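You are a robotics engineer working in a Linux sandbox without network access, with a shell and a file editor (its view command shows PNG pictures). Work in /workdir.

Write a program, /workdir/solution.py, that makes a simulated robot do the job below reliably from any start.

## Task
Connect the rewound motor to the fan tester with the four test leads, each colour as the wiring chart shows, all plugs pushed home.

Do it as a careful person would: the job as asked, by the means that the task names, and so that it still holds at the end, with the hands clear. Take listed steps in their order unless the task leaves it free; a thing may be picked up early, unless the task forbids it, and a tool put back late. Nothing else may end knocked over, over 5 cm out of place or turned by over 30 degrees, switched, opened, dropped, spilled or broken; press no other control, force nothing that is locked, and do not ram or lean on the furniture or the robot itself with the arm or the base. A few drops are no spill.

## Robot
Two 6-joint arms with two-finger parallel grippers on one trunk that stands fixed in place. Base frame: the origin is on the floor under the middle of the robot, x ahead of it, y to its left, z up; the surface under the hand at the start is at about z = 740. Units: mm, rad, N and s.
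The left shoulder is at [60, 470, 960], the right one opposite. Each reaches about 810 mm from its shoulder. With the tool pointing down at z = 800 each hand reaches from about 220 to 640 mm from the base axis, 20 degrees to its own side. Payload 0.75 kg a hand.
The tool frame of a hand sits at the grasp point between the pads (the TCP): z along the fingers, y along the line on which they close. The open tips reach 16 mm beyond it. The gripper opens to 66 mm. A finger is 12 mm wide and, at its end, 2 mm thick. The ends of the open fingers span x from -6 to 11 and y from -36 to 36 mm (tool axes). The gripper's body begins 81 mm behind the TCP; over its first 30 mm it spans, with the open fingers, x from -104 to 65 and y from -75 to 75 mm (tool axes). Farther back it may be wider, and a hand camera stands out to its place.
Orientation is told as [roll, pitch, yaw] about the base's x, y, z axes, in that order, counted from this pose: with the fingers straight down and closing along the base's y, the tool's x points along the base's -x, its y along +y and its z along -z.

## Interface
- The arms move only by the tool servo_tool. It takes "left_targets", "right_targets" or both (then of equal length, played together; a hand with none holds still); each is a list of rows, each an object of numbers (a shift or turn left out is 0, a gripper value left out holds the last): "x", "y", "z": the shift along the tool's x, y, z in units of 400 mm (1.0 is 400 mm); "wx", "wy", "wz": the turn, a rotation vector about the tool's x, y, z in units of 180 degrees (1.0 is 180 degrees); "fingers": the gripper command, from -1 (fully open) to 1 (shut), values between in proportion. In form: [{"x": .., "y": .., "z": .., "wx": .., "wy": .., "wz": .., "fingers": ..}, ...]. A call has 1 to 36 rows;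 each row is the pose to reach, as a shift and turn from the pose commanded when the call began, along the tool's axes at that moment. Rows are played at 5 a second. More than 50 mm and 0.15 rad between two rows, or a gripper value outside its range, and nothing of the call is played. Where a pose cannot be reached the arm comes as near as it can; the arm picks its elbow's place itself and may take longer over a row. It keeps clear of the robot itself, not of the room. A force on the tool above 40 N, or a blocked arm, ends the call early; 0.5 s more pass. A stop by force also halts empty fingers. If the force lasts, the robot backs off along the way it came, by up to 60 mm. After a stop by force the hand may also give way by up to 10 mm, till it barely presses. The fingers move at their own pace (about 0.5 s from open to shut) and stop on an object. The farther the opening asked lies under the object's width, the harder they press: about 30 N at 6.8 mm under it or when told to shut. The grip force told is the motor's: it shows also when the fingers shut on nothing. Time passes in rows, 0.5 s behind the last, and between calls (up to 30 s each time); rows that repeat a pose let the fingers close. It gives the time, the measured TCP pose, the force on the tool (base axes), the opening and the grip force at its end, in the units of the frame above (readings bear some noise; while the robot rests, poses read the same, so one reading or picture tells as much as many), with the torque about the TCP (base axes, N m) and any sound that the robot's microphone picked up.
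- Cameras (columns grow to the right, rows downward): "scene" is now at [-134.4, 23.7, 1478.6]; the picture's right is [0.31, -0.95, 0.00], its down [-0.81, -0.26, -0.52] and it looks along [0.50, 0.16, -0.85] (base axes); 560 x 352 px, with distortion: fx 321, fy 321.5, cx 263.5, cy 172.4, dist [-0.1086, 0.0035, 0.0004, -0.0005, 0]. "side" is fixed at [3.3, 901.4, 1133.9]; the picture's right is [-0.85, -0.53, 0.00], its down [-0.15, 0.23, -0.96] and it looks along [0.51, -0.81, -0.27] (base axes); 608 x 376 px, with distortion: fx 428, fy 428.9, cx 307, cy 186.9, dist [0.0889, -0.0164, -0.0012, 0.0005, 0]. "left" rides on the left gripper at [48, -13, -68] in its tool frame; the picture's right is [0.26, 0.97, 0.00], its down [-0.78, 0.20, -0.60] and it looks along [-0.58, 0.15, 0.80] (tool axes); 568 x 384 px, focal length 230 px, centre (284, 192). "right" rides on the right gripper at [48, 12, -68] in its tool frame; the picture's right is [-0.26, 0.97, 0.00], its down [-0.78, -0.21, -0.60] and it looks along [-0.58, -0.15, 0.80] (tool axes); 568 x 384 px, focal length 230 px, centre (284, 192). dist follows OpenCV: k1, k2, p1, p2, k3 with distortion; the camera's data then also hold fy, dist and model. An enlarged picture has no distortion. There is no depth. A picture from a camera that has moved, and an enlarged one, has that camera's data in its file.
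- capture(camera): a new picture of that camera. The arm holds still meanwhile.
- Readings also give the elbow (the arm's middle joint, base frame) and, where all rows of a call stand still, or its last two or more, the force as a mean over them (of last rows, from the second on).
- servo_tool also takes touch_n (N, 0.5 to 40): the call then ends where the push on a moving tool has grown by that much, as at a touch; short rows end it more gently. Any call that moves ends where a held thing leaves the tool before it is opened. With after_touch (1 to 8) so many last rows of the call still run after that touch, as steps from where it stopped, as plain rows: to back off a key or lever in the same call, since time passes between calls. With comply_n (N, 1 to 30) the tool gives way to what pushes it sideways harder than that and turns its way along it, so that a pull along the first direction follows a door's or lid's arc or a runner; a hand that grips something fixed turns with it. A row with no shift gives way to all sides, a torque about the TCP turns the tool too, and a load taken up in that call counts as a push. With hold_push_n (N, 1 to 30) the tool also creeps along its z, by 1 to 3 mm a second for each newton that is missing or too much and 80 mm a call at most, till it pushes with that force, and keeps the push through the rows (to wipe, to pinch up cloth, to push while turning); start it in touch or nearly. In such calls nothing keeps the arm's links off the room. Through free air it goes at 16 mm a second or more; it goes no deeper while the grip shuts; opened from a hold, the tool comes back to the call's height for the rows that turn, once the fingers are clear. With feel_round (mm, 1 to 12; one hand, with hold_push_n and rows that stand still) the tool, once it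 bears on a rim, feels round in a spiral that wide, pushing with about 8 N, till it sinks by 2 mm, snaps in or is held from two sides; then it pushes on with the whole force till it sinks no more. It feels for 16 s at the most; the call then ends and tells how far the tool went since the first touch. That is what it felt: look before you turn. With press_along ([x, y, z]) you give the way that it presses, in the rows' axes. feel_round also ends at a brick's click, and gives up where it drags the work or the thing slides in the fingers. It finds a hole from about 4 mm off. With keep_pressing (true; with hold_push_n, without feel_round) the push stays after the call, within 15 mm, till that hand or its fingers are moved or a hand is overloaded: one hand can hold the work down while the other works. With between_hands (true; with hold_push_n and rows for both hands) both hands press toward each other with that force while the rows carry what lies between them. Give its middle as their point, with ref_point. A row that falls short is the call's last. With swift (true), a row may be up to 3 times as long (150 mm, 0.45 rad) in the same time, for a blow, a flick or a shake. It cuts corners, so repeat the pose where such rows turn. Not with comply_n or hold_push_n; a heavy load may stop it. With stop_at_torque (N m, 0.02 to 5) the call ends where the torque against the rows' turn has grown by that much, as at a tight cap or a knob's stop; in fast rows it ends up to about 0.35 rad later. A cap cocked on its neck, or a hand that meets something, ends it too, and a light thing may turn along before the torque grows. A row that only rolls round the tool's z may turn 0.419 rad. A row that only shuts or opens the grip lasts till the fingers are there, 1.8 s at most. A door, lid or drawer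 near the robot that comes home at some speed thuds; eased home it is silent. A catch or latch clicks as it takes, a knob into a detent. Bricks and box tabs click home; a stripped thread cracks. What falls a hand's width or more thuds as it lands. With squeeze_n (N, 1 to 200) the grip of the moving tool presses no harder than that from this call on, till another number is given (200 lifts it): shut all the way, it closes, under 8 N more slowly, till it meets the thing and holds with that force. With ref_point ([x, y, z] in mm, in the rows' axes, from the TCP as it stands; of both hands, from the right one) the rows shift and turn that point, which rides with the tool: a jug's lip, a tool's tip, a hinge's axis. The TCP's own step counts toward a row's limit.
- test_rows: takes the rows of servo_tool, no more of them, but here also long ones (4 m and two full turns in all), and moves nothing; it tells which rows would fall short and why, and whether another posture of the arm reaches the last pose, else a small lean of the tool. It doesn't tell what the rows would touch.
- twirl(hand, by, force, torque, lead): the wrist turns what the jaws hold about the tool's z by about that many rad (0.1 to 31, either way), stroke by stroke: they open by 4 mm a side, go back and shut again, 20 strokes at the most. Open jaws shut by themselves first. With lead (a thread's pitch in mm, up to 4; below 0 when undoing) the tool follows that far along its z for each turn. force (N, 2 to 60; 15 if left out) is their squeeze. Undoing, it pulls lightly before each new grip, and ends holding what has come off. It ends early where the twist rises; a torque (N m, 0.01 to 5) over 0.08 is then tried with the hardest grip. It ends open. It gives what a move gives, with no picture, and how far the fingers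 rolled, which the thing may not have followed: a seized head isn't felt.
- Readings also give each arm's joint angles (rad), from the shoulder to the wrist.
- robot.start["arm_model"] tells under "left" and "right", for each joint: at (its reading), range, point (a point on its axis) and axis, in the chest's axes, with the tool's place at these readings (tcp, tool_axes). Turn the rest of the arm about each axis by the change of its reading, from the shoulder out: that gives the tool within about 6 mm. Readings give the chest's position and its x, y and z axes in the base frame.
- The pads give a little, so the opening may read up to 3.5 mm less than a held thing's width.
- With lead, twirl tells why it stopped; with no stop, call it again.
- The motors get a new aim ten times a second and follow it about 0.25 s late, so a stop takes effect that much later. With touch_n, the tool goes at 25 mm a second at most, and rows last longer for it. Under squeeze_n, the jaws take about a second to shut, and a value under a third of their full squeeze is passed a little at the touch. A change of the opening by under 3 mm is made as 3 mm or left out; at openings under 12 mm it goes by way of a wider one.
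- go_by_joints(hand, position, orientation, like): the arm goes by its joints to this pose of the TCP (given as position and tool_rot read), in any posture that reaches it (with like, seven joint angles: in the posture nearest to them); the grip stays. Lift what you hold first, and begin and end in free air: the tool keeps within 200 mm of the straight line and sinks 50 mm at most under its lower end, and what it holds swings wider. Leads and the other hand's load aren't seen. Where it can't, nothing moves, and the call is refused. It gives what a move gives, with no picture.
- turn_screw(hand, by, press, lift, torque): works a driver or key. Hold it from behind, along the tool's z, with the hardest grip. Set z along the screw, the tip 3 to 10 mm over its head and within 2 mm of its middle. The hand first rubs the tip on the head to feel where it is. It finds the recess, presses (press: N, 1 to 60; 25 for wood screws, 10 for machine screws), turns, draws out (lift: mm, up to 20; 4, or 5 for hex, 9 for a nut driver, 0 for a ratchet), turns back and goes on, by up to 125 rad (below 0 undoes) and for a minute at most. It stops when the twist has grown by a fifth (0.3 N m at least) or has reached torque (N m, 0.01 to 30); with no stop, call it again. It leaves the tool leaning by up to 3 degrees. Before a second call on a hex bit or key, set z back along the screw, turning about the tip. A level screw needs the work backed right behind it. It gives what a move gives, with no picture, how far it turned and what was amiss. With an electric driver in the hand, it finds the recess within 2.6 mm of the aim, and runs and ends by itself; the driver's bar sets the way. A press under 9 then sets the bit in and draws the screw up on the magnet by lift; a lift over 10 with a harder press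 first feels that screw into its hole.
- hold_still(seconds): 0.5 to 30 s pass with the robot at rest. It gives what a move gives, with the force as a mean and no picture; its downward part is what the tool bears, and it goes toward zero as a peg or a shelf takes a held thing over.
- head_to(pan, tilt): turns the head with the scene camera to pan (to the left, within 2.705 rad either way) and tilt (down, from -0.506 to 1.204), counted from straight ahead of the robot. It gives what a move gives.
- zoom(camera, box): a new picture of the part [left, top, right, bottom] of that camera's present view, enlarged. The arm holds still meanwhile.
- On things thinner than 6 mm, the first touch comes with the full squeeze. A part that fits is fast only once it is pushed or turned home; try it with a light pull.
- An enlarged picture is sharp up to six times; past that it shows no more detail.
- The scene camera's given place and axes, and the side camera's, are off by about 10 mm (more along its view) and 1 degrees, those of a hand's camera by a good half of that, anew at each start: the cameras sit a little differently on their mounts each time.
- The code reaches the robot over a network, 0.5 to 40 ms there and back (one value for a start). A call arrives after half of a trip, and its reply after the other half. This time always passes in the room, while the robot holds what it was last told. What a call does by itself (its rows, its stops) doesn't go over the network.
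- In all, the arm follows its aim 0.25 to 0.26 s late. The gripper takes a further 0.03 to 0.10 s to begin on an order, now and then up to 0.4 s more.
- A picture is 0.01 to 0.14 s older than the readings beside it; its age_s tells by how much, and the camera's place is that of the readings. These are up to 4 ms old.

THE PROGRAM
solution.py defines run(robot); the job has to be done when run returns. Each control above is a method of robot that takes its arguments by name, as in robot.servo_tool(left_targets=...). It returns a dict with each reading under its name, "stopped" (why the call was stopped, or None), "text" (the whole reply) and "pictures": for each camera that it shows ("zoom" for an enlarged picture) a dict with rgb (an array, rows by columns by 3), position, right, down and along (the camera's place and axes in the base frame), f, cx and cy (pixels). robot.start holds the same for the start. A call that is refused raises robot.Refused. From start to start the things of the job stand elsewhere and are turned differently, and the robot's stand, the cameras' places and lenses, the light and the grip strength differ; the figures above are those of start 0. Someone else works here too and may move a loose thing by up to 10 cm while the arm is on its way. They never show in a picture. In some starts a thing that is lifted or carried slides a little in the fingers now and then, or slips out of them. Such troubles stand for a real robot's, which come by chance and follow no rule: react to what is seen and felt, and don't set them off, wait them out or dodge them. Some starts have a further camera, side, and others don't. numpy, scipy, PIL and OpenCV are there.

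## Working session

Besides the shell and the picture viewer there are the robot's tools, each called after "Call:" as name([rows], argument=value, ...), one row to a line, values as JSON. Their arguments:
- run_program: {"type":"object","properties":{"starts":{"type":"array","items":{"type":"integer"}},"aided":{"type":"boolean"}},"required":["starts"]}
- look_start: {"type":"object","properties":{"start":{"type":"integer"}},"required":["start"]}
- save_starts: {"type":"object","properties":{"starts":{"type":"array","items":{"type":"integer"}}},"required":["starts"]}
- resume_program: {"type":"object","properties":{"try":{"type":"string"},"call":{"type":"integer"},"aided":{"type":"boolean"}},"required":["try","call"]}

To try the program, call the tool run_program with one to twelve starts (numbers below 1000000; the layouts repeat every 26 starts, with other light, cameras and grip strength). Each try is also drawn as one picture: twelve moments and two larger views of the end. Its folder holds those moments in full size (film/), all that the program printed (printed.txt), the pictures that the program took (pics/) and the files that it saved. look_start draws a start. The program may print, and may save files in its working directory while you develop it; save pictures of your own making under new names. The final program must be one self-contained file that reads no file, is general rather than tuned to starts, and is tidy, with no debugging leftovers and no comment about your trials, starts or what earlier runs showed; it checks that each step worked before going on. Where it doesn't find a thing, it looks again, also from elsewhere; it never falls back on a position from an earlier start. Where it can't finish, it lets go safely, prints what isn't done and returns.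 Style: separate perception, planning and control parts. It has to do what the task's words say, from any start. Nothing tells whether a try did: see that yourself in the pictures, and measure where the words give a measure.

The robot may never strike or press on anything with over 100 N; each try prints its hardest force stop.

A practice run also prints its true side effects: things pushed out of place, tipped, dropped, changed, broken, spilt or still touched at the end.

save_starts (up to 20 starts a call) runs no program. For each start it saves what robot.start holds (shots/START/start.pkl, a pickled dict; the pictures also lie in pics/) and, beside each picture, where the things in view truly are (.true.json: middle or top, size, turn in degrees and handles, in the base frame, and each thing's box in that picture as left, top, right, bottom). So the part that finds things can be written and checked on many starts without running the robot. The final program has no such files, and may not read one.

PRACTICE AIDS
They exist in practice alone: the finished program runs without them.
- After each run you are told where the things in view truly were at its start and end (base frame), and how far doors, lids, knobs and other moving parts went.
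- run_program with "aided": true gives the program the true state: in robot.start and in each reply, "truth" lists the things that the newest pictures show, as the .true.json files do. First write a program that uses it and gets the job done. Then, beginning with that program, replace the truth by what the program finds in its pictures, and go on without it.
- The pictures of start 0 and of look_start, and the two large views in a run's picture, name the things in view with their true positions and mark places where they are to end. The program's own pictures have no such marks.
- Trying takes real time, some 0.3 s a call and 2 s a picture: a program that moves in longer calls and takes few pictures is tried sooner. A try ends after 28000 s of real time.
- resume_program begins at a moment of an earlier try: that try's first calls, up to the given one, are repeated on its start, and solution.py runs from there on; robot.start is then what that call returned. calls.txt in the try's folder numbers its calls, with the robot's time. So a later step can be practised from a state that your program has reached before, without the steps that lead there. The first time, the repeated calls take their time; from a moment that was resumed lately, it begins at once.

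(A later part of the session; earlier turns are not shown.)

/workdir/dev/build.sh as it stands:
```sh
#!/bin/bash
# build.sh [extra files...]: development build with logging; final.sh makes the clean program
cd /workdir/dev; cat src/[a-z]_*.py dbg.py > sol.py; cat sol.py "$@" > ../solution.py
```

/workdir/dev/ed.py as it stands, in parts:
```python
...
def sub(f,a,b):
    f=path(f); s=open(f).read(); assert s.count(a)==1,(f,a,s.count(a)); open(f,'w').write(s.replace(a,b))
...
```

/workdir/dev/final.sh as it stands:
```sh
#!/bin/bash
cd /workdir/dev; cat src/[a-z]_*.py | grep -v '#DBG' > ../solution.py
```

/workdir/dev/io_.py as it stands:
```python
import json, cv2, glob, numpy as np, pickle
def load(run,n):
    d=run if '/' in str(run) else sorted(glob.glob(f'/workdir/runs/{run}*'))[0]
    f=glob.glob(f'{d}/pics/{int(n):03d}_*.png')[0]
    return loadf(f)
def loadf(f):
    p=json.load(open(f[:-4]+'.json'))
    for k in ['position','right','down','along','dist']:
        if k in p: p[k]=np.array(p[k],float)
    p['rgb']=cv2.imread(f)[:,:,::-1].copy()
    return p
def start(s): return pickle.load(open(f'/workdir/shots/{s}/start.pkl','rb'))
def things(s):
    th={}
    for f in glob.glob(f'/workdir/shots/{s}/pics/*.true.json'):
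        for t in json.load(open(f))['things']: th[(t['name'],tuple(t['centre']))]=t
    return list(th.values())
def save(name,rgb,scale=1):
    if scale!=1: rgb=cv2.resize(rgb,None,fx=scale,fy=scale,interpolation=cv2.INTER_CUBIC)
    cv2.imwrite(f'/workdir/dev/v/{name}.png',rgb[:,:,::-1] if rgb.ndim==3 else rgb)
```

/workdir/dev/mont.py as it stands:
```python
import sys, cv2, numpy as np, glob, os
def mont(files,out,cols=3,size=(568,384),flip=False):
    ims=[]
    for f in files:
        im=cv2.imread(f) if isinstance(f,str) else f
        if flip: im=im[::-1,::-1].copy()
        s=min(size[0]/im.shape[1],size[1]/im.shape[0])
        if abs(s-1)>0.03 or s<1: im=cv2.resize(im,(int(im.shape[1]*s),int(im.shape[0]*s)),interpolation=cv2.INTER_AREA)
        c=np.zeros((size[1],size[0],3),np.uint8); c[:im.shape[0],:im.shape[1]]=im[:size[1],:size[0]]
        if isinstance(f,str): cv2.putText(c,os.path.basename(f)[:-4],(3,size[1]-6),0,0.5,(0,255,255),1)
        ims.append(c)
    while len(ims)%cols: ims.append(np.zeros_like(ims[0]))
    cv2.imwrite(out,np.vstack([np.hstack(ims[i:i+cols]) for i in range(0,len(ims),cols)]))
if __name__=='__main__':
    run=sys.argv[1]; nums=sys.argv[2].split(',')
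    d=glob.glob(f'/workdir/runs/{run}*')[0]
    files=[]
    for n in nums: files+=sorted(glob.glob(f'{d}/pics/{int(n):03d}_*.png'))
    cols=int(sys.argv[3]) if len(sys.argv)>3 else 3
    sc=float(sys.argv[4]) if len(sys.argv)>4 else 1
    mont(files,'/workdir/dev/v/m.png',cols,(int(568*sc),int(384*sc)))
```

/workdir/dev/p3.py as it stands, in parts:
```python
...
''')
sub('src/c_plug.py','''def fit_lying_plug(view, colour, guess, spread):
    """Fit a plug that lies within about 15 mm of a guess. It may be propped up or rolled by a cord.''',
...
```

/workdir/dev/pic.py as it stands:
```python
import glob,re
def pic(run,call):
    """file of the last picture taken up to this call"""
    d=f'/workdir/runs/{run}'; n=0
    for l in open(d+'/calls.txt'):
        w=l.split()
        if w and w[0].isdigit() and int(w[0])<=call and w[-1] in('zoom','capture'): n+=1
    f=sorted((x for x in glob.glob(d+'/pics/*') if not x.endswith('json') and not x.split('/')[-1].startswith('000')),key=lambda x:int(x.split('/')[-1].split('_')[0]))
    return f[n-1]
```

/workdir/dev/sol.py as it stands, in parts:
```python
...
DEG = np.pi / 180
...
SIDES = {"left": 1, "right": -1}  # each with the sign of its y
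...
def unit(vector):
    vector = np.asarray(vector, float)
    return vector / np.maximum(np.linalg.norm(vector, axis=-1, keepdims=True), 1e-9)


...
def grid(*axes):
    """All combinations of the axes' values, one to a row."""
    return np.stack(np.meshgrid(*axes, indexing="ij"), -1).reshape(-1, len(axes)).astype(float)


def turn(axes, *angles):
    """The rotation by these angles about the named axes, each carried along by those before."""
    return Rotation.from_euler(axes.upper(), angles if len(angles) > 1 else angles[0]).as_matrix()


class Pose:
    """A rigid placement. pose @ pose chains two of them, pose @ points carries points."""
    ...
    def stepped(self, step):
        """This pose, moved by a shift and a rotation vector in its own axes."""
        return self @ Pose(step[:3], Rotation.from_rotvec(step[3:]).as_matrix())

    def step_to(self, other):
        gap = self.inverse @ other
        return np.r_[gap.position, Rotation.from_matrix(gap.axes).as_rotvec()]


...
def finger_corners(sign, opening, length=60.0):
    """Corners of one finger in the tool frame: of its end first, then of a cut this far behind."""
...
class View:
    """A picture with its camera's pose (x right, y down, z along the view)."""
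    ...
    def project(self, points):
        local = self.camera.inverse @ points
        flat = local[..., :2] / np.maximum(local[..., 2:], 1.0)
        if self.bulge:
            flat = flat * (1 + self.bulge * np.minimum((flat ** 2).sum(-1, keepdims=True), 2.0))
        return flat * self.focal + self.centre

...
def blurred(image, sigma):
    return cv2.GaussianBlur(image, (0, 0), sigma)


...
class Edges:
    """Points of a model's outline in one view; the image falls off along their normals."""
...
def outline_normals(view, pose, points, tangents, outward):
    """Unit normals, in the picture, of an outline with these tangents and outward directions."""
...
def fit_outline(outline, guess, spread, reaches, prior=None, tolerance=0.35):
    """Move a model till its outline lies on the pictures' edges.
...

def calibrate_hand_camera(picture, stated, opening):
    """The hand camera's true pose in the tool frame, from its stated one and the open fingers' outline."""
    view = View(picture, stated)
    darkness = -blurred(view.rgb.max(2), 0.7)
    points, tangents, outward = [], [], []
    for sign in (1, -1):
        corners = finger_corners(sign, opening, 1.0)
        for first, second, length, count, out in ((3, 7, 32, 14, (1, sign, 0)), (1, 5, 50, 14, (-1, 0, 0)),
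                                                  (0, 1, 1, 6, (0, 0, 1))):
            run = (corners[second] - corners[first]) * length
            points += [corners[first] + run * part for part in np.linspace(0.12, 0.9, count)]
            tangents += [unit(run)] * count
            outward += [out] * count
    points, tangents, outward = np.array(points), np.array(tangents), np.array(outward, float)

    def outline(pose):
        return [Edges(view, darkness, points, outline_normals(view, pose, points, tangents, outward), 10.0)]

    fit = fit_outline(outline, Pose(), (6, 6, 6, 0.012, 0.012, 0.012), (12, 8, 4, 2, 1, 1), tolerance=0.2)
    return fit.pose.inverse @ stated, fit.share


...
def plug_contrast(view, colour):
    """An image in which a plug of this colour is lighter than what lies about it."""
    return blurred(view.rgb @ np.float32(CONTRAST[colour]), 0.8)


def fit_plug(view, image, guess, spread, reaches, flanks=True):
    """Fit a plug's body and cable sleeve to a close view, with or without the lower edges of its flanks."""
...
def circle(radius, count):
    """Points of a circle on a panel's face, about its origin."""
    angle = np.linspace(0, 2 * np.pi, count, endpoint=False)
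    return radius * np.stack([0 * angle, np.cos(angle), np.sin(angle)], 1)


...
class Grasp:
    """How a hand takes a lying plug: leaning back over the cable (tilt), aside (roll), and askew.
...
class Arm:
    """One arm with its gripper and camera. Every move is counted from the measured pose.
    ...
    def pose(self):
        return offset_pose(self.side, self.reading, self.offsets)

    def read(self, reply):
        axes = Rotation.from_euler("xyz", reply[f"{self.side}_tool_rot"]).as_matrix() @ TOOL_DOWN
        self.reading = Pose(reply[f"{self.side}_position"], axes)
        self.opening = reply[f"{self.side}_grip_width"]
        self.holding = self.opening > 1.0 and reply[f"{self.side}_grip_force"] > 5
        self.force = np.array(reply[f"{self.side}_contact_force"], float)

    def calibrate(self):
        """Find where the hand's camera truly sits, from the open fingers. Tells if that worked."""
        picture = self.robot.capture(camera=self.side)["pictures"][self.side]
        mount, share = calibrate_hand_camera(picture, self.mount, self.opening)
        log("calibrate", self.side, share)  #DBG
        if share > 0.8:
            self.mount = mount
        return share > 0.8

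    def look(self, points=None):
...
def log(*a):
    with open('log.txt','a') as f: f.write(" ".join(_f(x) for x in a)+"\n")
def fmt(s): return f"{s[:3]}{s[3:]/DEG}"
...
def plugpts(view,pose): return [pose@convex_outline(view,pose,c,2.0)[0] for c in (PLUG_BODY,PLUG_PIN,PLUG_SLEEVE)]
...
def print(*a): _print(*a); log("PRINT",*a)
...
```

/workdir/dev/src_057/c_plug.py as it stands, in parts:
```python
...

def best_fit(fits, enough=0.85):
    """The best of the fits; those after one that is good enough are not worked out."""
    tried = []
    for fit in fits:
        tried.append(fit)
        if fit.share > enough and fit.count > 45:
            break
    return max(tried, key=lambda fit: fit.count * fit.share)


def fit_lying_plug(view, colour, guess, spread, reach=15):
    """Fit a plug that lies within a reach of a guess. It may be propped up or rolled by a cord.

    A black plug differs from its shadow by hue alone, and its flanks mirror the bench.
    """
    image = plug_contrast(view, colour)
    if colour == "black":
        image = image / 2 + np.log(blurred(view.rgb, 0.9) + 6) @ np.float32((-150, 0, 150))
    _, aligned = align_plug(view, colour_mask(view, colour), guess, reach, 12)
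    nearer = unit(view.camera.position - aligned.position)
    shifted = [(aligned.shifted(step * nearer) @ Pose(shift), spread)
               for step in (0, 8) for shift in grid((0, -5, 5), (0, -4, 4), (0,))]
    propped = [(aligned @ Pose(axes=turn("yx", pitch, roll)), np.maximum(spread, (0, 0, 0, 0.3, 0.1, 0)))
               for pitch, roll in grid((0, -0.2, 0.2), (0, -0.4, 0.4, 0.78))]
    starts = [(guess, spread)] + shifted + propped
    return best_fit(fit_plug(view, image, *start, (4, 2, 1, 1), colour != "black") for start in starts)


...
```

```bash
cd /workdir/dev; ./build.sh; cat > t40.py <<'E'
import sys,glob,json
from sol import *
from io_ import loadf
from mont import mont
import sol
def rd(d):
    return d
ims=[]
d='/workdir/runs/057_start32/pics/'
for f in ('003_left','005_left','008_left','013_right'):
    p=loadf(d+f+'.png'); print({k:v for k,v in p.items() if k!='rgb'})
    ims.append(d+f+'.png')
mont(ims,'v/a.jpg',2)
E
python3 t40.py; ls ../runs/057_start32 | grep -v '^d[0-9]'; cat ../runs/057_start32/pics/000_left.json
```

```text
{'position': array([ 313.9,  386.1, 1015.3]), 'right': array([-0.3,  1. , -0. ]), 'down': array([0.8, 0.2, 0.6]), 'along': array([ 0.6,  0.1, -0.8]), 'f': 230.0, 'cx': 284.0, 'cy': 192.0, 'age_s': 0.102}
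{'position': array([ 253.3,  287.7, 1017.7]), 'right': array([-0.3,  1. , -0. ]), 'down': array([0.8, 0.2, 0.6]), 'along': array([ 0.6,  0.2, -0.8]), 'f': 230.0, 'cx': 284.0, 'cy': 192.0, 'age_s': 0.119}
{'position': array([ 329.9,  485.6, 1018.9]), 'right': array([-0.3,  1. , -0. ]), 'down': array([0.8, 0.2, 0.6]), 'along': array([ 0.6,  0.2, -0.8]), 'f': 230.0, 'cx': 284.0, 'cy': 192.0, 'age_s': 0.105}
{'position': array([ 312.3, -387.5, 1017.7]), 'right': array([0.3, 1. , 0. ]), 'down': array([ 0.8, -0.2,  0.6]), 'along': array([ 0.6, -0.1, -0.8]), 'f': 230.0, 'cx': 284.0, 'cy': 192.0, 'age_s': 0.095}
calls.txt
film
film.png
log.txt
pics
printed.txt
solution.py
{"position": [280.6, 119.3, 1110.9], "right": [-0.2543, 0.967, 0.0153], "down": [0.7815, 0.1961, 0.5923], "along": [0.5698, 0.1626, -0.8055], "f": 230.0, "cx": 284.0, "cy": 192.0, "age_s": 0.095}
```

View /workdir/dev/v/a.jpg

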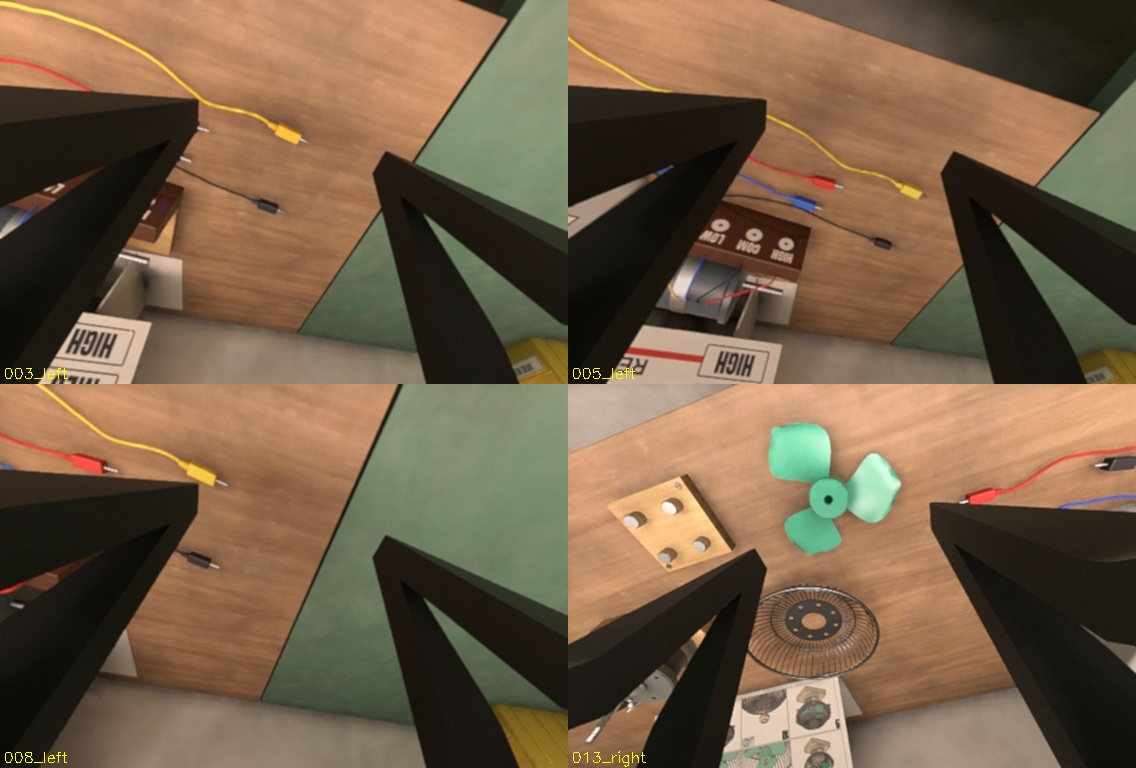

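```bash
cd /workdir/dev; ls ../shots | wc -l; ls ../shots | tr '\n' ' '; cat > t40.py <<'E'
import sys,glob,json,time
from sol import *
from io_ import loadf,start
from mont import mont
class R: pass
def stated(s,side):
    r=R(); r.start=start(s); return Arm(r,side).mount
for s in (0,1,2):
    for side in SIDES: m=stated(s,side); print(m.position,Rotation.from_matrix(m.axes).as_rotvec()/DEG)
M={side:stated(0,side) for side in SIDES}
def cal(picture, stated, opening, starts):
    view = View(picture, stated)
    darkness = -blurred(view.rgb.max(2), 0.7)
    points, tangents, outward = [], [], []
    for sign in (1, -1):
        corners = finger_corners(sign, opening, 1.0)
        for first, second, length, count, out in ((3, 7, 32, 14, (1, sign, 0)), (1, 5, 50, 14, (-1, 0, 0)),
                                                  (0, 1, 1, 6, (0, 0, 1))):
            run = (corners[second] - corners[first]) * length
            points += [corners[first] + run * part for part in np.linspace(0.12, 0.9, count)]
            tangents += [unit(run)] * count
            outward += [out] * count
    points, tangents, outward = np.array(points), np.array(tangents), np.array(outward, float)
    def outline(pose):
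        return [Edges(view, darkness, points, outline_normals(view, pose, points, tangents, outward), 10.0)]
    return [fit_outline(outline, Pose(sh), (6, 6, 6, 0.012, 0.012, 0.012), (12, 8, 4, 2, 1, 1), Pose(), tolerance=0.2) for sh in starts]
S=sorted(grid((0,-10,10),(0,-10,10),(0,-10,10)),key=np.linalg.norm)
for d in sorted(glob.glob('/workdir/runs/05[0367]_*')):
    fs=sorted(f for f in glob.glob(d+'/pics/0[01]*_[lr]*.png') if '000_' not in f)
    for f in fs:
        side='left' if 'left' in f else 'right'
        t=time.time(); F=cal(loadf(f),M[side],66.0,S); b=max(F,key=lambda f:f.count*f.share)
        print(f[14:],'first %.2f'%F[0].share,'best %.2f'%b.share,b.count,fmt(Pose().step_to(b.pose)),'n good',sum(x.share>b.share-0.08 for x in F),'%.1fs'%(time.time()-t))
E
python3 t40.py
```

```text
20
0 1 10 11 12 13 14 15 16 17 18 19 2 3 4 5 6 7 8 9 [ 48.1 -12.6 -67. ] [-31.2 -23.9  72.5]
[ 47.3  11.5 -68.1] [-25.7 -33.2 100.8]
[ 48.2 -13.  -67.2] [-31.2 -24.   72.3]
[ 47.   12.  -67.8] [-25.9 -33.3 100.6]
[ 47.9 -12.9 -67.3] [-31.1 -24.   72.3]
[ 47.   12.5 -68. ] [-25.7 -33.5 100.7]
050_start1/pics/003_left.png first 0.88 best 0.88 60 [-1.4  2.8  2.9][-0.1  0.7  0.2] n good 27 0.4s
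050_start1/pics/008_right.png first 0.88 best 0.88 60 [ 2.5  4.8 -5.8][-0.2  0.6 -0.3] n good 25 0.4s
050_start15/pics/004_left.png first 0.90 best 0.90 61 [ 9.3  1.5 -0.6][-0.   0.7 -0. ] n good 17 0.3s
050_start15/pics/010_right.png first 0.94 best 0.94 64 [-1.4  1.8 -2. ][-0.1  0.4 -0.4] n good 27 0.4s
050_start18/pics/003_left.png first 0.97 best 0.97 66 [ 3.7 -1.5  3.4][ 0.2  0.5 -0.3] n good 21 0.3s
050_start18/pics/008_right.png first 0.96 best 0.96 65 [ 4.   1.1 -2.4][-0.1  0.6 -0. ] n good 22 0.4s
050_start2/pics/003_left.png first 0.90 best 0.93 63 [ 2.2 -4.   1.2][ 0.1  0.5 -0.2] n good 24 0.4s
050_start2/pics/008_right.png first 0.84 best 0.84 57 [ 6.9 -8.4 -8.3][0.1 0.6 0.4] n good 15 0.4s
050_start3/pics/003_left.png first 0.96 best 0.96 65 [ 1.1  3.9 -2.8][0.  0.7 0.2] n good 26 0.4s
050_start3/pics/007_right.png first 0.93 best 0.93 63 [-3.8 -1.2  3.3][-0.   0.7  0.2] n good 22 0.4s
050_start4/pics/003_left.png first 0.93 best 0.93 63 [ 5.4 -1.5 -3.6][-0.3  0.7  0.4] n good 22 0.4s
050_start4/pics/008_right.png first 0.93 best 0.93 63 [ 0.3 -3.7  5.9][-0.   0.5 -0.2] n good 24 0.4s
050_start5/pics/003_left.png first 0.91 best 0.91 62 [1.5 0.5 3. ][-0.3  0.5  0.1] n good 24 0.4s
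050_start5/pics/007_right.png first 0.87 best 0.87 59 [6.5 2.3 4.4][-0.1  0.5 -0.2] n good 17 0.4s
050_start7/pics/004_left.png first 0.84 best 0.84 57 [ 4.7 -0.5  6.4][0.1 0.5 0.5] n good 19 0.3s
050_start7/pics/009_right.png first 0.90 best 0.90 61 [-4.8 -0.6  0.2][-0.7  0.5  0.6] n good 24 0.3s
053_start12/pics/003_left.png first 0.90 best 0.90 61 [ 1.4  3.4 11.6][-0.1  0.5  0. ] n good 21 0.3s
053_start12/pics/008_right.png first 0.91 best 0.91 62 [10.   2.  -6.1][-0.2  0.8 -0.1] n good 20 0.3s
053_start2/pics/003_left.png first 0.90 best 0.93 63 [ 2.2 -4.   1.2][ 0.2  0.5 -0.2] n good 24 0.3s
053_start2/pics/008_right.png first 0.87 best 0.87 59 [ 6.9 -8.4 -8.3][0.1 0.6 0.5] n good 15 0.3s
053_start3/pics/003_left.png first 0.96 best 0.96 65 [ 1.1  3.9 -2.8][0.  0.7 0.2] n good 26 0.3s
053_start3/pics/007_right.png first 0.93 best 0.93 63 [-3.8 -1.2  3.3][-0.   0.7  0.2] n good 22 0.3s
053_start4/pics/003_left.png first 0.94 best 0.94 64 [ 5.4 -1.5 -3.6][-0.3  0.7  0.4] n good 22 0.3s
053_start4/pics/008_right.png first 0.90 best 0.90 61 [ 0.3 -3.7  5.9][-0.   0.6 -0.2] n good 24 0.3s
056_start13/pics/003_left.png first 0.94 best 0.94 64 [ 4.3 -3.4 -4.1][ 0.3  0.5 -0.2] n good 24 0.3s
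056_start13/pics/007_right.png first 0.96 best 0.97 66 [-2.9 -1.   0.6][-0.   0.5 -0.1] n good 24 0.4s
056_start19/pics/002_left.png first 0.93 best 0.93 63 [ 8.8  1.6 -4.2][ 0.1  0.6 -0.2] n good 18 0.4s
056_start19/pics/008_right.png first 0.94 best 0.94 64 [7.  6.2 2.7][-0.2  0.6 -0.2] n good 16 0.4s
056_start3/pics/003_left.png first 0.94 best 0.94 64 [ 1.1  3.9 -2.8][0.  0.7 0.2] n good 26 0.4s
056_start3/pics/007_right.png first 0.91 best 0.93 63 [-3.9 -1.2  3.3][-0.   0.7  0.2] n good 22 0.4s
056_start4/pics/003_left.png first 0.94 best 0.94 64 [ 5.4 -1.5 -3.6][-0.3  0.7  0.4] n good 22 0.4s
056_start4/pics/008_right.png first 0.93 best 0.93 63 [ 0.3 -3.7  5.9][-0.   0.5 -0.2] n good 24 0.4s
056_start7/pics/004_left.png first 0.84 best 0.84 57 [ 4.7 -0.5  6.4][0.1 0.5 0.5] n good 19 0.4s
056_start7/pics/009_right.png first 0.90 best 0.90 61 [-4.8 -0.6  0.2][-0.7  0.5  0.6] n good 24 0.3s
056_start9/pics/003_left.png first 0.84 best 0.84 57 [ 4.8 -2.2  1.2][0.1 0.6 0.4] n good 22 0.3s
056_start9/pics/008_right.png first 0.91 best 0.91 62 [-1.   3.4 -5.8][-0.3  0.4 -0.1] n good 22 0.3s
057_start26/pics/002_left.png first 0.94 best 0.94 64 [ 4.2 -0.4  1.9][ 0.2  0.7 -0. ] n good 19 0.4s
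057_start26/pics/008_right.png first 0.94 best 0.94 64 [ 1.2 -5.   0.9][-0.2  0.6  0.3] n good 27 0.3s
057_start27/pics/003_left.png first 0.81 best 0.81 55 [10.4  1.1 -3.9][-0.1  0.7  0.4] n good 16 0.4s
057_start27/pics/005_left.png first 0.81 best 0.81 55 [10.4  1.1 -3.9][-0.1  0.7  0.4] n good 16 0.4s
057_start27/pics/008_left.png first 0.87 best 0.87 59 [10.4  1.1 -3.9][-0.1  0.8  0.4] n good 17 0.4s
057_start27/pics/012_right.png first 0.88 best 0.88 60 [-0.4 -0.7  1.9][0.3 0.3 0.2] n good 27 0.4s
057_start28/pics/002_left.png first 0.90 best 0.90 61 [ 7.4 -2.1 -1.4][-0.1  0.5  0.1] n good 18 0.4s
057_start28/pics/008_right.png first 0.94 best 0.94 64 [ 3.2 -1.9  0.4][ 0.1  0.7 -0.4] n good 22 0.4s
057_start29/pics/004_left.png first 0.91 best 0.91 62 [-2.1  4.1  9.1][0.  0.7 0.2] n good 26 0.4s
057_start29/pics/009_right.png first 1.00 best 1.00 68 [-1.4  1.6 -5.1][-0.4  0.5  0.4] n good 21 0.4s
057_start31/pics/003_left.png first 0.94 best 0.94 64 [-4.1 -2.6 10.8][ 0.6  0.5 -0.2] n good 26 0.3s
057_start31/pics/007_right.png first 0.93 best 0.93 63 [ 0.3 -0.6  7.6][-0.1  0.7 -0.1] n good 23 0.4s
057_start32/pics/003_left.png first 0.06 best 0.78 53 [16.  -0.6 -7.1][-0.3  0.5  0.6] n good 11 0.3s
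057_start32/pics/005_left.png first 0.07 best 0.91 62 [16.1 -0.5 -7.3][-0.3  0.5  0.6] n good 9 0.3s
057_start32/pics/008_left.png first 0.22 best 0.93 63 [16.1 -0.6 -7.2][-0.4  0.5  0.5] n good 13 0.3s
057_start32/pics/013_right.png first 0.85 best 0.85 58 [ 8.9 -2.7 -6.4][ 0.1  0.7 -0.5] n good 17 0.3s
057_start34/pics/003_left.png first 0.87 best 0.87 59 [-3.3  3.5  0.4][-0.3  0.7  0.3] n good 27 0.4s
057_start34/pics/005_left.png first 0.91 best 0.91 62 [-3.3  3.5  0.4][-0.3  0.7  0.4] n good 24 0.4s
057_start34/pics/011_right.png first 0.91 best 0.91 62 [ 3.1 -5.7  0.9][ 0.4  0.6 -0.2] n good 22 0.3s
057_start36/pics/003_left.png first 0.84 best 0.84 57 [-2.1 -0.5 14.1][ 0.2  0.7 -0.1] n good 21 0.4s
057_start36/pics/008_right.png first 0.74 best 0.74 50 [ 9.1 -1.5 -8.7][-0.4  0.8  0.3] n good 20 0.4s
057_start36/pics/011_right.png first 0.81 best 0.81 55 [ 9.1 -1.4 -8.6][-0.3  0.8  0.3] n good 20 0.4s
```

```bash
cd /workdir/dev; python3 - <<'E'
from ed import *
sub('b_view','''    fit = fit_outline(outline, Pose(), (6, 6, 6, 0.012, 0.012, 0.012), (12, 8, 4, 2, 1, 1), tolerance=0.2)
    return fit.pose.inverse @ stated, fit.share
''','''    shifts = sorted(grid(*[(0, -10, 10, -20, 20)] * 2, (0, -12, 12)), key=np.linalg.norm)
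    fit = best_fit(fit_outline(outline, Pose(shift), (6, 6, 6, 0.012, 0.012, 0.012), (12, 8, 4, 2, 1, 1), Pose(), 0.2)
                   for shift in shifts)
    return fit.pose.inverse @ stated, fit.share
''')
s=open('src/c_plug.py').read()
i=s.index('def best_fit'); j=s.index('def fit_lying_plug')
bf=s[i:j]; open('src/c_plug.py','w').write(s[:i]+s[j:])
sub('b_view','def calibrate_hand_camera',bf+'def calibrate_hand_camera')
sub('m_arm','''        if share > 0.8:
            self.mount = mount
        return share > 0.8
''','''        if share > 0.6:
            self.mount = mount
        return share > 0.75
''')
E
grep -n "def get_ready" -A 9 src/t_job.py; ./build.sh; grep -n "ROLLED\|held " ../runs/056_start3/log.txt ../runs/057_start26/log.txt | cut -c1-200 | head -40
```

```text
115:    def get_ready(self):
116-        """Calibrate each hand's camera over the bare bench, and clear the head's view."""
117-        for side, arm in self.arms.items():
118-            for x, y in ((360, 400), (300, 300), (380, 500)):
119-                self.travel(arm, Pose((x, y * SIDES[side], 950), TOOL_DOWN), opening=WIDE_OPEN)
120-                if arm.calibrate():
121-                    break
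122-            self.park(arm)
123-
124-    # ---- looking
../runs/056_start3/log.txt:103:held [-4.8  0.  -3.3][ 0.   0.6 -0. ] abs [-3.1  0.  -5.9][ 0.  15.6 -0. ] 0.37 25
../runs/056_start3/log.txt:137:held [-1.6  0.  -0.5][ 0.  11.2  0. ] abs [-1.7  0.  -1.5][ 0.  11.2  0. ] 0.77 41
../runs/056_start3/log.txt:145:held [ 0.   0.1 -1.9][  0.  -10.2  -0. ] abs [-2.   0.1 -3.4][ 0.  1. -0.] 0.71 51
../runs/056_start3/log.txt:155:held [ 0.2  0.1 -0.2][ 0.   0.2 -0. ] abs [-1.8  0.2 -3.6][ 0.   1.2 -0. ] 0.89 64
../runs/056_start3/log.txt:203:held [ 1.2 -0.1  0.8][-0.   0.6  0. ] abs [ 2.7 -0.1 -1.5][-0.  10.6  0. ] 1.00 48
../runs/056_start3/log.txt:215:held [ 0.4 -0.1 -0.2][ 0. -0. -0.] abs [ 3.  -0.2 -1.7][ 0.  10.6 -0. ] 1.00 48
../runs/056_start3/log.txt:222:held [ 0.3 -0.1 -0.2][ 0.  -0.1 -0. ] abs [ 3.3 -0.2 -1.9][ 0.  10.5 -0.1] 0.98 47
../runs/056_start3/log.txt:273:held [-2.1 -0.1  1.7][0.  0.2 0. ] abs [-0.4 -0.1 -0.5][0.  5.2 0. ] 0.98 54
../runs/056_start3/log.txt:281:held [ 0.3 -0.1 -0.2][-0.  -0.1 -0. ] abs [-0.1 -0.2 -0.7][ 0.   5.2 -0. ] 0.96 51
../runs/056_start3/log.txt:289:held [ 0.1 -0.  -0.1][ 0.  -0.1 -0. ] abs [-0.1 -0.3 -0.8][ 0.   5.1 -0. ] 0.96 52
../runs/056_start3/log.txt:339:held [-0.6  0.2  2. ][ 0.   1.  -0.1] abs [-0.4  0.2  0.9][ 0.   1.  -0.1] 1.00 53
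../runs/056_start3/log.txt:347:held [ 0.2  0.  -0.2][ 0.   0.3 -0.1] abs [-0.2  0.2  0.6][ 0.   1.3 -0.1] 0.96 51
../runs/056_start3/log.txt:353:held [ 0.2 -0.  -0. ][ 0.  -0.3 -0. ] abs [0.  0.2 0.6][ 0.   1.  -0.2] 0.98 52
../runs/056_start3/log.txt:404:held [-2.6  0.2  1.2][ 0.   1.2 -0. ] abs [-3.8  0.2  0.7][ 0.  16.2 -0. ] 0.75 38
../runs/056_start3/log.txt:436:held [-3.   0.1  2.1][ 0.   0.2 -0. ] abs [-1.8  0.1 -0.1][-0.  15.2 -0. ] 0.65 31
../runs/056_start3/log.txt:444:held [0.1 0.1 0. ][ 0.   0.4 -0. ] abs [-1.7  0.2 -0.1][ 0.  15.5 -0.1] 1.00 47
../runs/056_start3/log.txt:451:held [ 0.2  0.1 -0.1][ 0.  -0.1 -0. ] abs [-1.5  0.3 -0.2][ 0.  15.4 -0.1] 1.00 47
../runs/056_start3/log.txt:501:held [-1.2  0.2  1.4][ 0.   1.1 -0.1] abs [-1.3  0.2  0.9][ 0.   1.1 -0.1] 1.00 56
../runs/056_start3/log.txt:509:held [ 0.5  0.  -0.3][ 0.   0.1 -0. ] abs [-0.9  0.2  0.6][ 0.   1.2 -0.1] 0.91 49
../runs/056_start3/log.txt:516:held [ 0.2  0.  -0.1][ 0. -0. -0.] abs [-0.7  0.2  0.5][ 0.   1.1 -0.1] 0.91 48
../runs/056_start3/log.txt:562:held [-2.   0.3  2. ][ 0.   1.2 -0.1] abs [-4.   0.3  0.6][ 0.   1.2 -0.1] 1.00 63
../runs/056_start3/log.txt:570:held [ 0.4  0.1 -0.3][ 0.   0.3 -0. ] abs [-3.6  0.3  0.3][ 0.   1.5 -0.1] 0.97 58
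../runs/056_start3/log.txt:575:held [ 0.2  0.  -0. ][ 0.  -0.3 -0. ] abs [-3.4  0.4  0.3][ 0.1  1.2 -0.2] 0.95 58
../runs/056_start3/log.txt:581:held [-0. -0.  0.][ 0.  -0.1 -0.1] abs [-3.4  0.4  0.3][ 0.1  1.1 -0.2] 0.95 56
../runs/056_start3/log.txt:589:held [-0.1 -0.   0. ][ 0.  -0.1 -0. ] abs [-3.5  0.3  0.3][ 0.1  1.1 -0.3] 1.00 60
../runs/056_start3/log.txt:595:held [-0.4 -0.   0.3][ 0.  -1.2 -0. ] abs [-3.9  0.3  0.6][ 0.1 -0.1 -0.3] 1.00 63
../runs/056_start3/log.txt:605:held [-0.2 -0.1  0.3][ 0.  -0.5 -0. ] abs [-4.1  0.2  0.9][ 0.1 -0.6 -0.3] 0.97 62
../runs/056_start3/log.txt:612:held [-0.1 -0.1  0. ][ 0.  -0.2 -0. ] abs [-4.2  0.2  0.9][ 0.1 -0.8 -0.4] 0.97 62
../runs/056_start3/log.txt:618:held [-0.1 -0.   0.1][ 0.   0.1 -0. ] abs [-4.3  0.1  1. ][ 0.1 -0.8 -0.4] 0.95 62
../runs/056_start3/log.txt:626:held [-0.1 -0.   0.1][ 0.   0.1 -0. ] abs [-4.4  0.1  1.1][ 0.1 -0.7 -0.4] 0.95 62
../runs/056_start3/log.txt:632:held [-0.1 -0.1  0.1][-0.  -2.4  0. ] abs [-4.5  0.   1.3][ 0.1 -3.1 -0.4] 0.84 57
../runs/056_start3/log.txt:642:held [-0.2 -0.1  0.1][-0.  -1.1  0. ] abs [-4.7 -0.   1.3][ 0.1 -4.2 -0.4] 0.85 58
../runs/056_start3/log.txt:652:held [-0.1 -0.   0.1][-0.  -0.4  0. ] abs [-4.7 -0.1  1.4][ 0.1 -4.5 -0.4] 0.87 61
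../runs/056_start3/log.txt:657:held [ 0.   0.  -0.1][-0.  -0.1  0. ] abs [-4.7 -0.1  1.3][ 0.  -4.6 -0.4] 0.90 63
../runs/056_start3/log.txt:691:held [-1.5  0.3  1.2][ 0.   3.6 -0.1] abs [-1.8  0.3  1.6][ 0.   3.6 -0.1] 0.89 57
../runs/056_start3/log.txt:703:held [0.  0.  0.2][ 0.   0.7 -0. ] abs [-1.8  0.3  1.8][ 0.   4.3 -0.1] 0.96 49
../runs/056_start3/log.txt:708:held [ 0.1 -0.  -0. ][ 0.   0.1 -0. ] abs [-1.7  0.3  1.7][ 0.   4.4 -0.1] 0.96 46
../runs/056_start3/log.txt:713:held [ 0.4  0.1 -0.2][ 0.  -0.1 -0.1] abs [-1.4  0.3  1.5][ 0.   4.2 -0.2] 0.90 45
../runs/056_start3/log.txt:721:held [-0.2 -0.   0.1][ 0.   0.1 -0. ] abs [-1.5  0.3  1.6][ 0.   4.4 -0.3] 0.96 46
../runs/056_start3/log.txt:727:held [-0.5 -0.1  0.3][ 0.  -1.6 -0. ] abs [-2.   0.3  2. ][ 0.   2.8 -0.3] 1.00 50
```

```bash
cd /workdir/dev; cat > t41.py <<'E'
import sys,glob,json,time,re
from sol import *
from io_ import loadf,start
from pic import pic
from mont import mont
class R: pass
def stated(side):
    r=R(); r.start=start(0); return Arm(r,side).mount
def mount(run,side):
    f=sorted(f for f in glob.glob(f'/workdir/runs/{run}/pics/0[01]*_{side}.png') if '000_' not in f)[0]
    return calibrate_hand_camera(loadf(f),stated(side),66.0)[0]
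cases=[]
for d in sorted(glob.glob('/workdir/runs/05[0367]_*')):
    L=open(d+'/log.txt').read().splitlines()
    for i,l in enumerate(L):
        if l.startswith('CHOICE'): ch=l
        if l.startswith('width'): w=float(l.split()[1])
        if l.startswith('TROUBLE') and 'sit well' in l:
            cases.append((d.split('/')[-1],int(l.split()[-1]),ch.split()[1],'left' if 'left' in ch else 'right',w,ch,L[i-1]))
ims=[]
for run,call,col,side,w,ch,hl in cases:
    print(run,call,w,ch,'|',hl)
    p=loadf(pic(run,call)); view=View(p,mount(run,side),Pose(),w)
    n=[float(x) for x in re.findall(r'-?\d+\.?\d*',ch)]
    held=Grasp(side,n[1]*DEG).held
    image=plug_contrast(view,col)
    fits=[]
    for ahead,up,pitch,roll in grid((0,-6,6),(0,-4,-8),(0,-0.25,0.25,0.5),(0,-0.3,0.3)):
        fits.append(fit_plug(view,image,held.stepped((ahead,0,up,0,pitch,0))@Pose(axes=turn('x',roll)),(3,0.5,3,0.1,0.04,0.02),(2.5,1.5,1,1)))
    fits.sort(key=lambda f:-f.share*f.count)
    for f in fits[:3]: print('    ',fmt(held.step_to(f.pose)),'%.2f'%f.share,f.count)
    im=view.rgb.astype(np.uint8).copy()
    for pts in plugpts(view,fits[0].pose):
        for q in np.clip(view.project(pts),-999,9999): cv2.circle(im,(int(q[0]),int(q[1])),1,(0,255,0),-1)
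    ims.append(im[:,:,::-1].copy())
mont(ims,'v/a.jpg',3)
E
python3 t41.py
```

```text
053_start3 741 1.5 CHOICE black tester 0.00 (left 35.00 5.00 0.00 0.00 False) call 717 | held [-0.3 -0.  -1. ][ -0.  -11.7   0. ] abs [-4.1 -0.  -3.8][0.  3.3 0. ] 0.07 5
     [-5.5 -0.4 -1.1][-17.1 -14.5  -2. ] 0.11 8
     [0.2 0.1 0.3][-17.1 -14.2  -2.2] 0.12 6
     [-5.  -0.  -7.3][ -0.5 -14.3  -0.1] 0.09 8
056_start3 78 12.3 CHOICE black tester 0.00 (right 35.00 20.00 30.00 0.00 False) call 57 | held [-4.8  0.  -3.3][ 0.   0.6 -0. ] abs [-3.1  0.  -5.9][ 0.  15.6 -0. ] 0.37 25
     [ 3.1 -0.6 -9.4][-7.4 -0.4  0.7] 0.85 64
     [ 2.9 -0.6 -9.2][-11.    0.5   0.2] 0.84 64
     [ 2.2 -0.5 -8.9][-10.7   0.9   0.1] 0.84 63
057_start26 132 12.2 CHOICE yellow tester 0.00 (left 30.00 20.00 30.00 0.00 False) call 111 | held [ 1.9 -0.2 -6.9][-0.   0.3  0. ] abs [ 0.8 -0.2 -9.1][-0.  10.3  0. ] 0.33 26
     [ 0.8 -0.9 -8. ][-4.5  0.7 -0.7] 0.89 68
     [ 2.2 -0.4 -9.8][-11.8   0.7  -0.6] 0.87 66
     [ 1.5 -0.6 -8.7][-6.1  0.1 -0.5] 0.84 64
057_start32 81 13.9 CHOICE blue motor 0.00 (left 20.00 -20.00 -15.00 0.00 False) call 61 | held [-5.6  0.1  1.9][-0.  -0.3  0. ] abs [-5.1  0.1  2.6][-0.  -0.3  0. ] 0.39 29
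     [ 5.3  0.8 -3.4][  4.8 -14.5   1.5] 0.71 56
     [ 5.   1.1 -5.3][  3.5 -14.7   1.5] 0.68 54
     [-0.5  0.2 -4.4][ -2.9 -14.5  -0.1] 0.74 49
057_start32 426 12.1 CHOICE red motor 0.00 (left 20.00 -5.00 -15.00 0.00 False) call 406 | held [1.5 0.1 0.2][ 0.  -0.1 -0. ] abs [2.5 0.1 0.9][ 0.  -0.1 -0. ] 0.39 21
     [-1.6 -0.2 -9.2][-16.8 -14.2  -2.1] 0.61 11
     [-7.7 -0.6 -2.1][-16.8   0.2  -0. ] 0.62 10
     [ 5.1 -0.5 -9.4][-16.2  14.4   2. ] 0.50 12
057_start32 726 11.8 CHOICE red motor 0.00 (left 25.00 0.00 0.00 0.00 False) call 692 | held [-0.1  0.   0. ][ 0.  11.5 -0. ] abs [10.3  0.  -4.9][ 0.  16.5 -0. ] 0.41 17
     [4.3 0.5 3.1][ -1.  -14.4   0. ] 0.92 34
     [5.5 0.4 4.8][-0.1 -0.3  0.2] 0.69 27
     [7.3 0.5 2.3][-16.  -14.1  -2.2] 0.69 27
```

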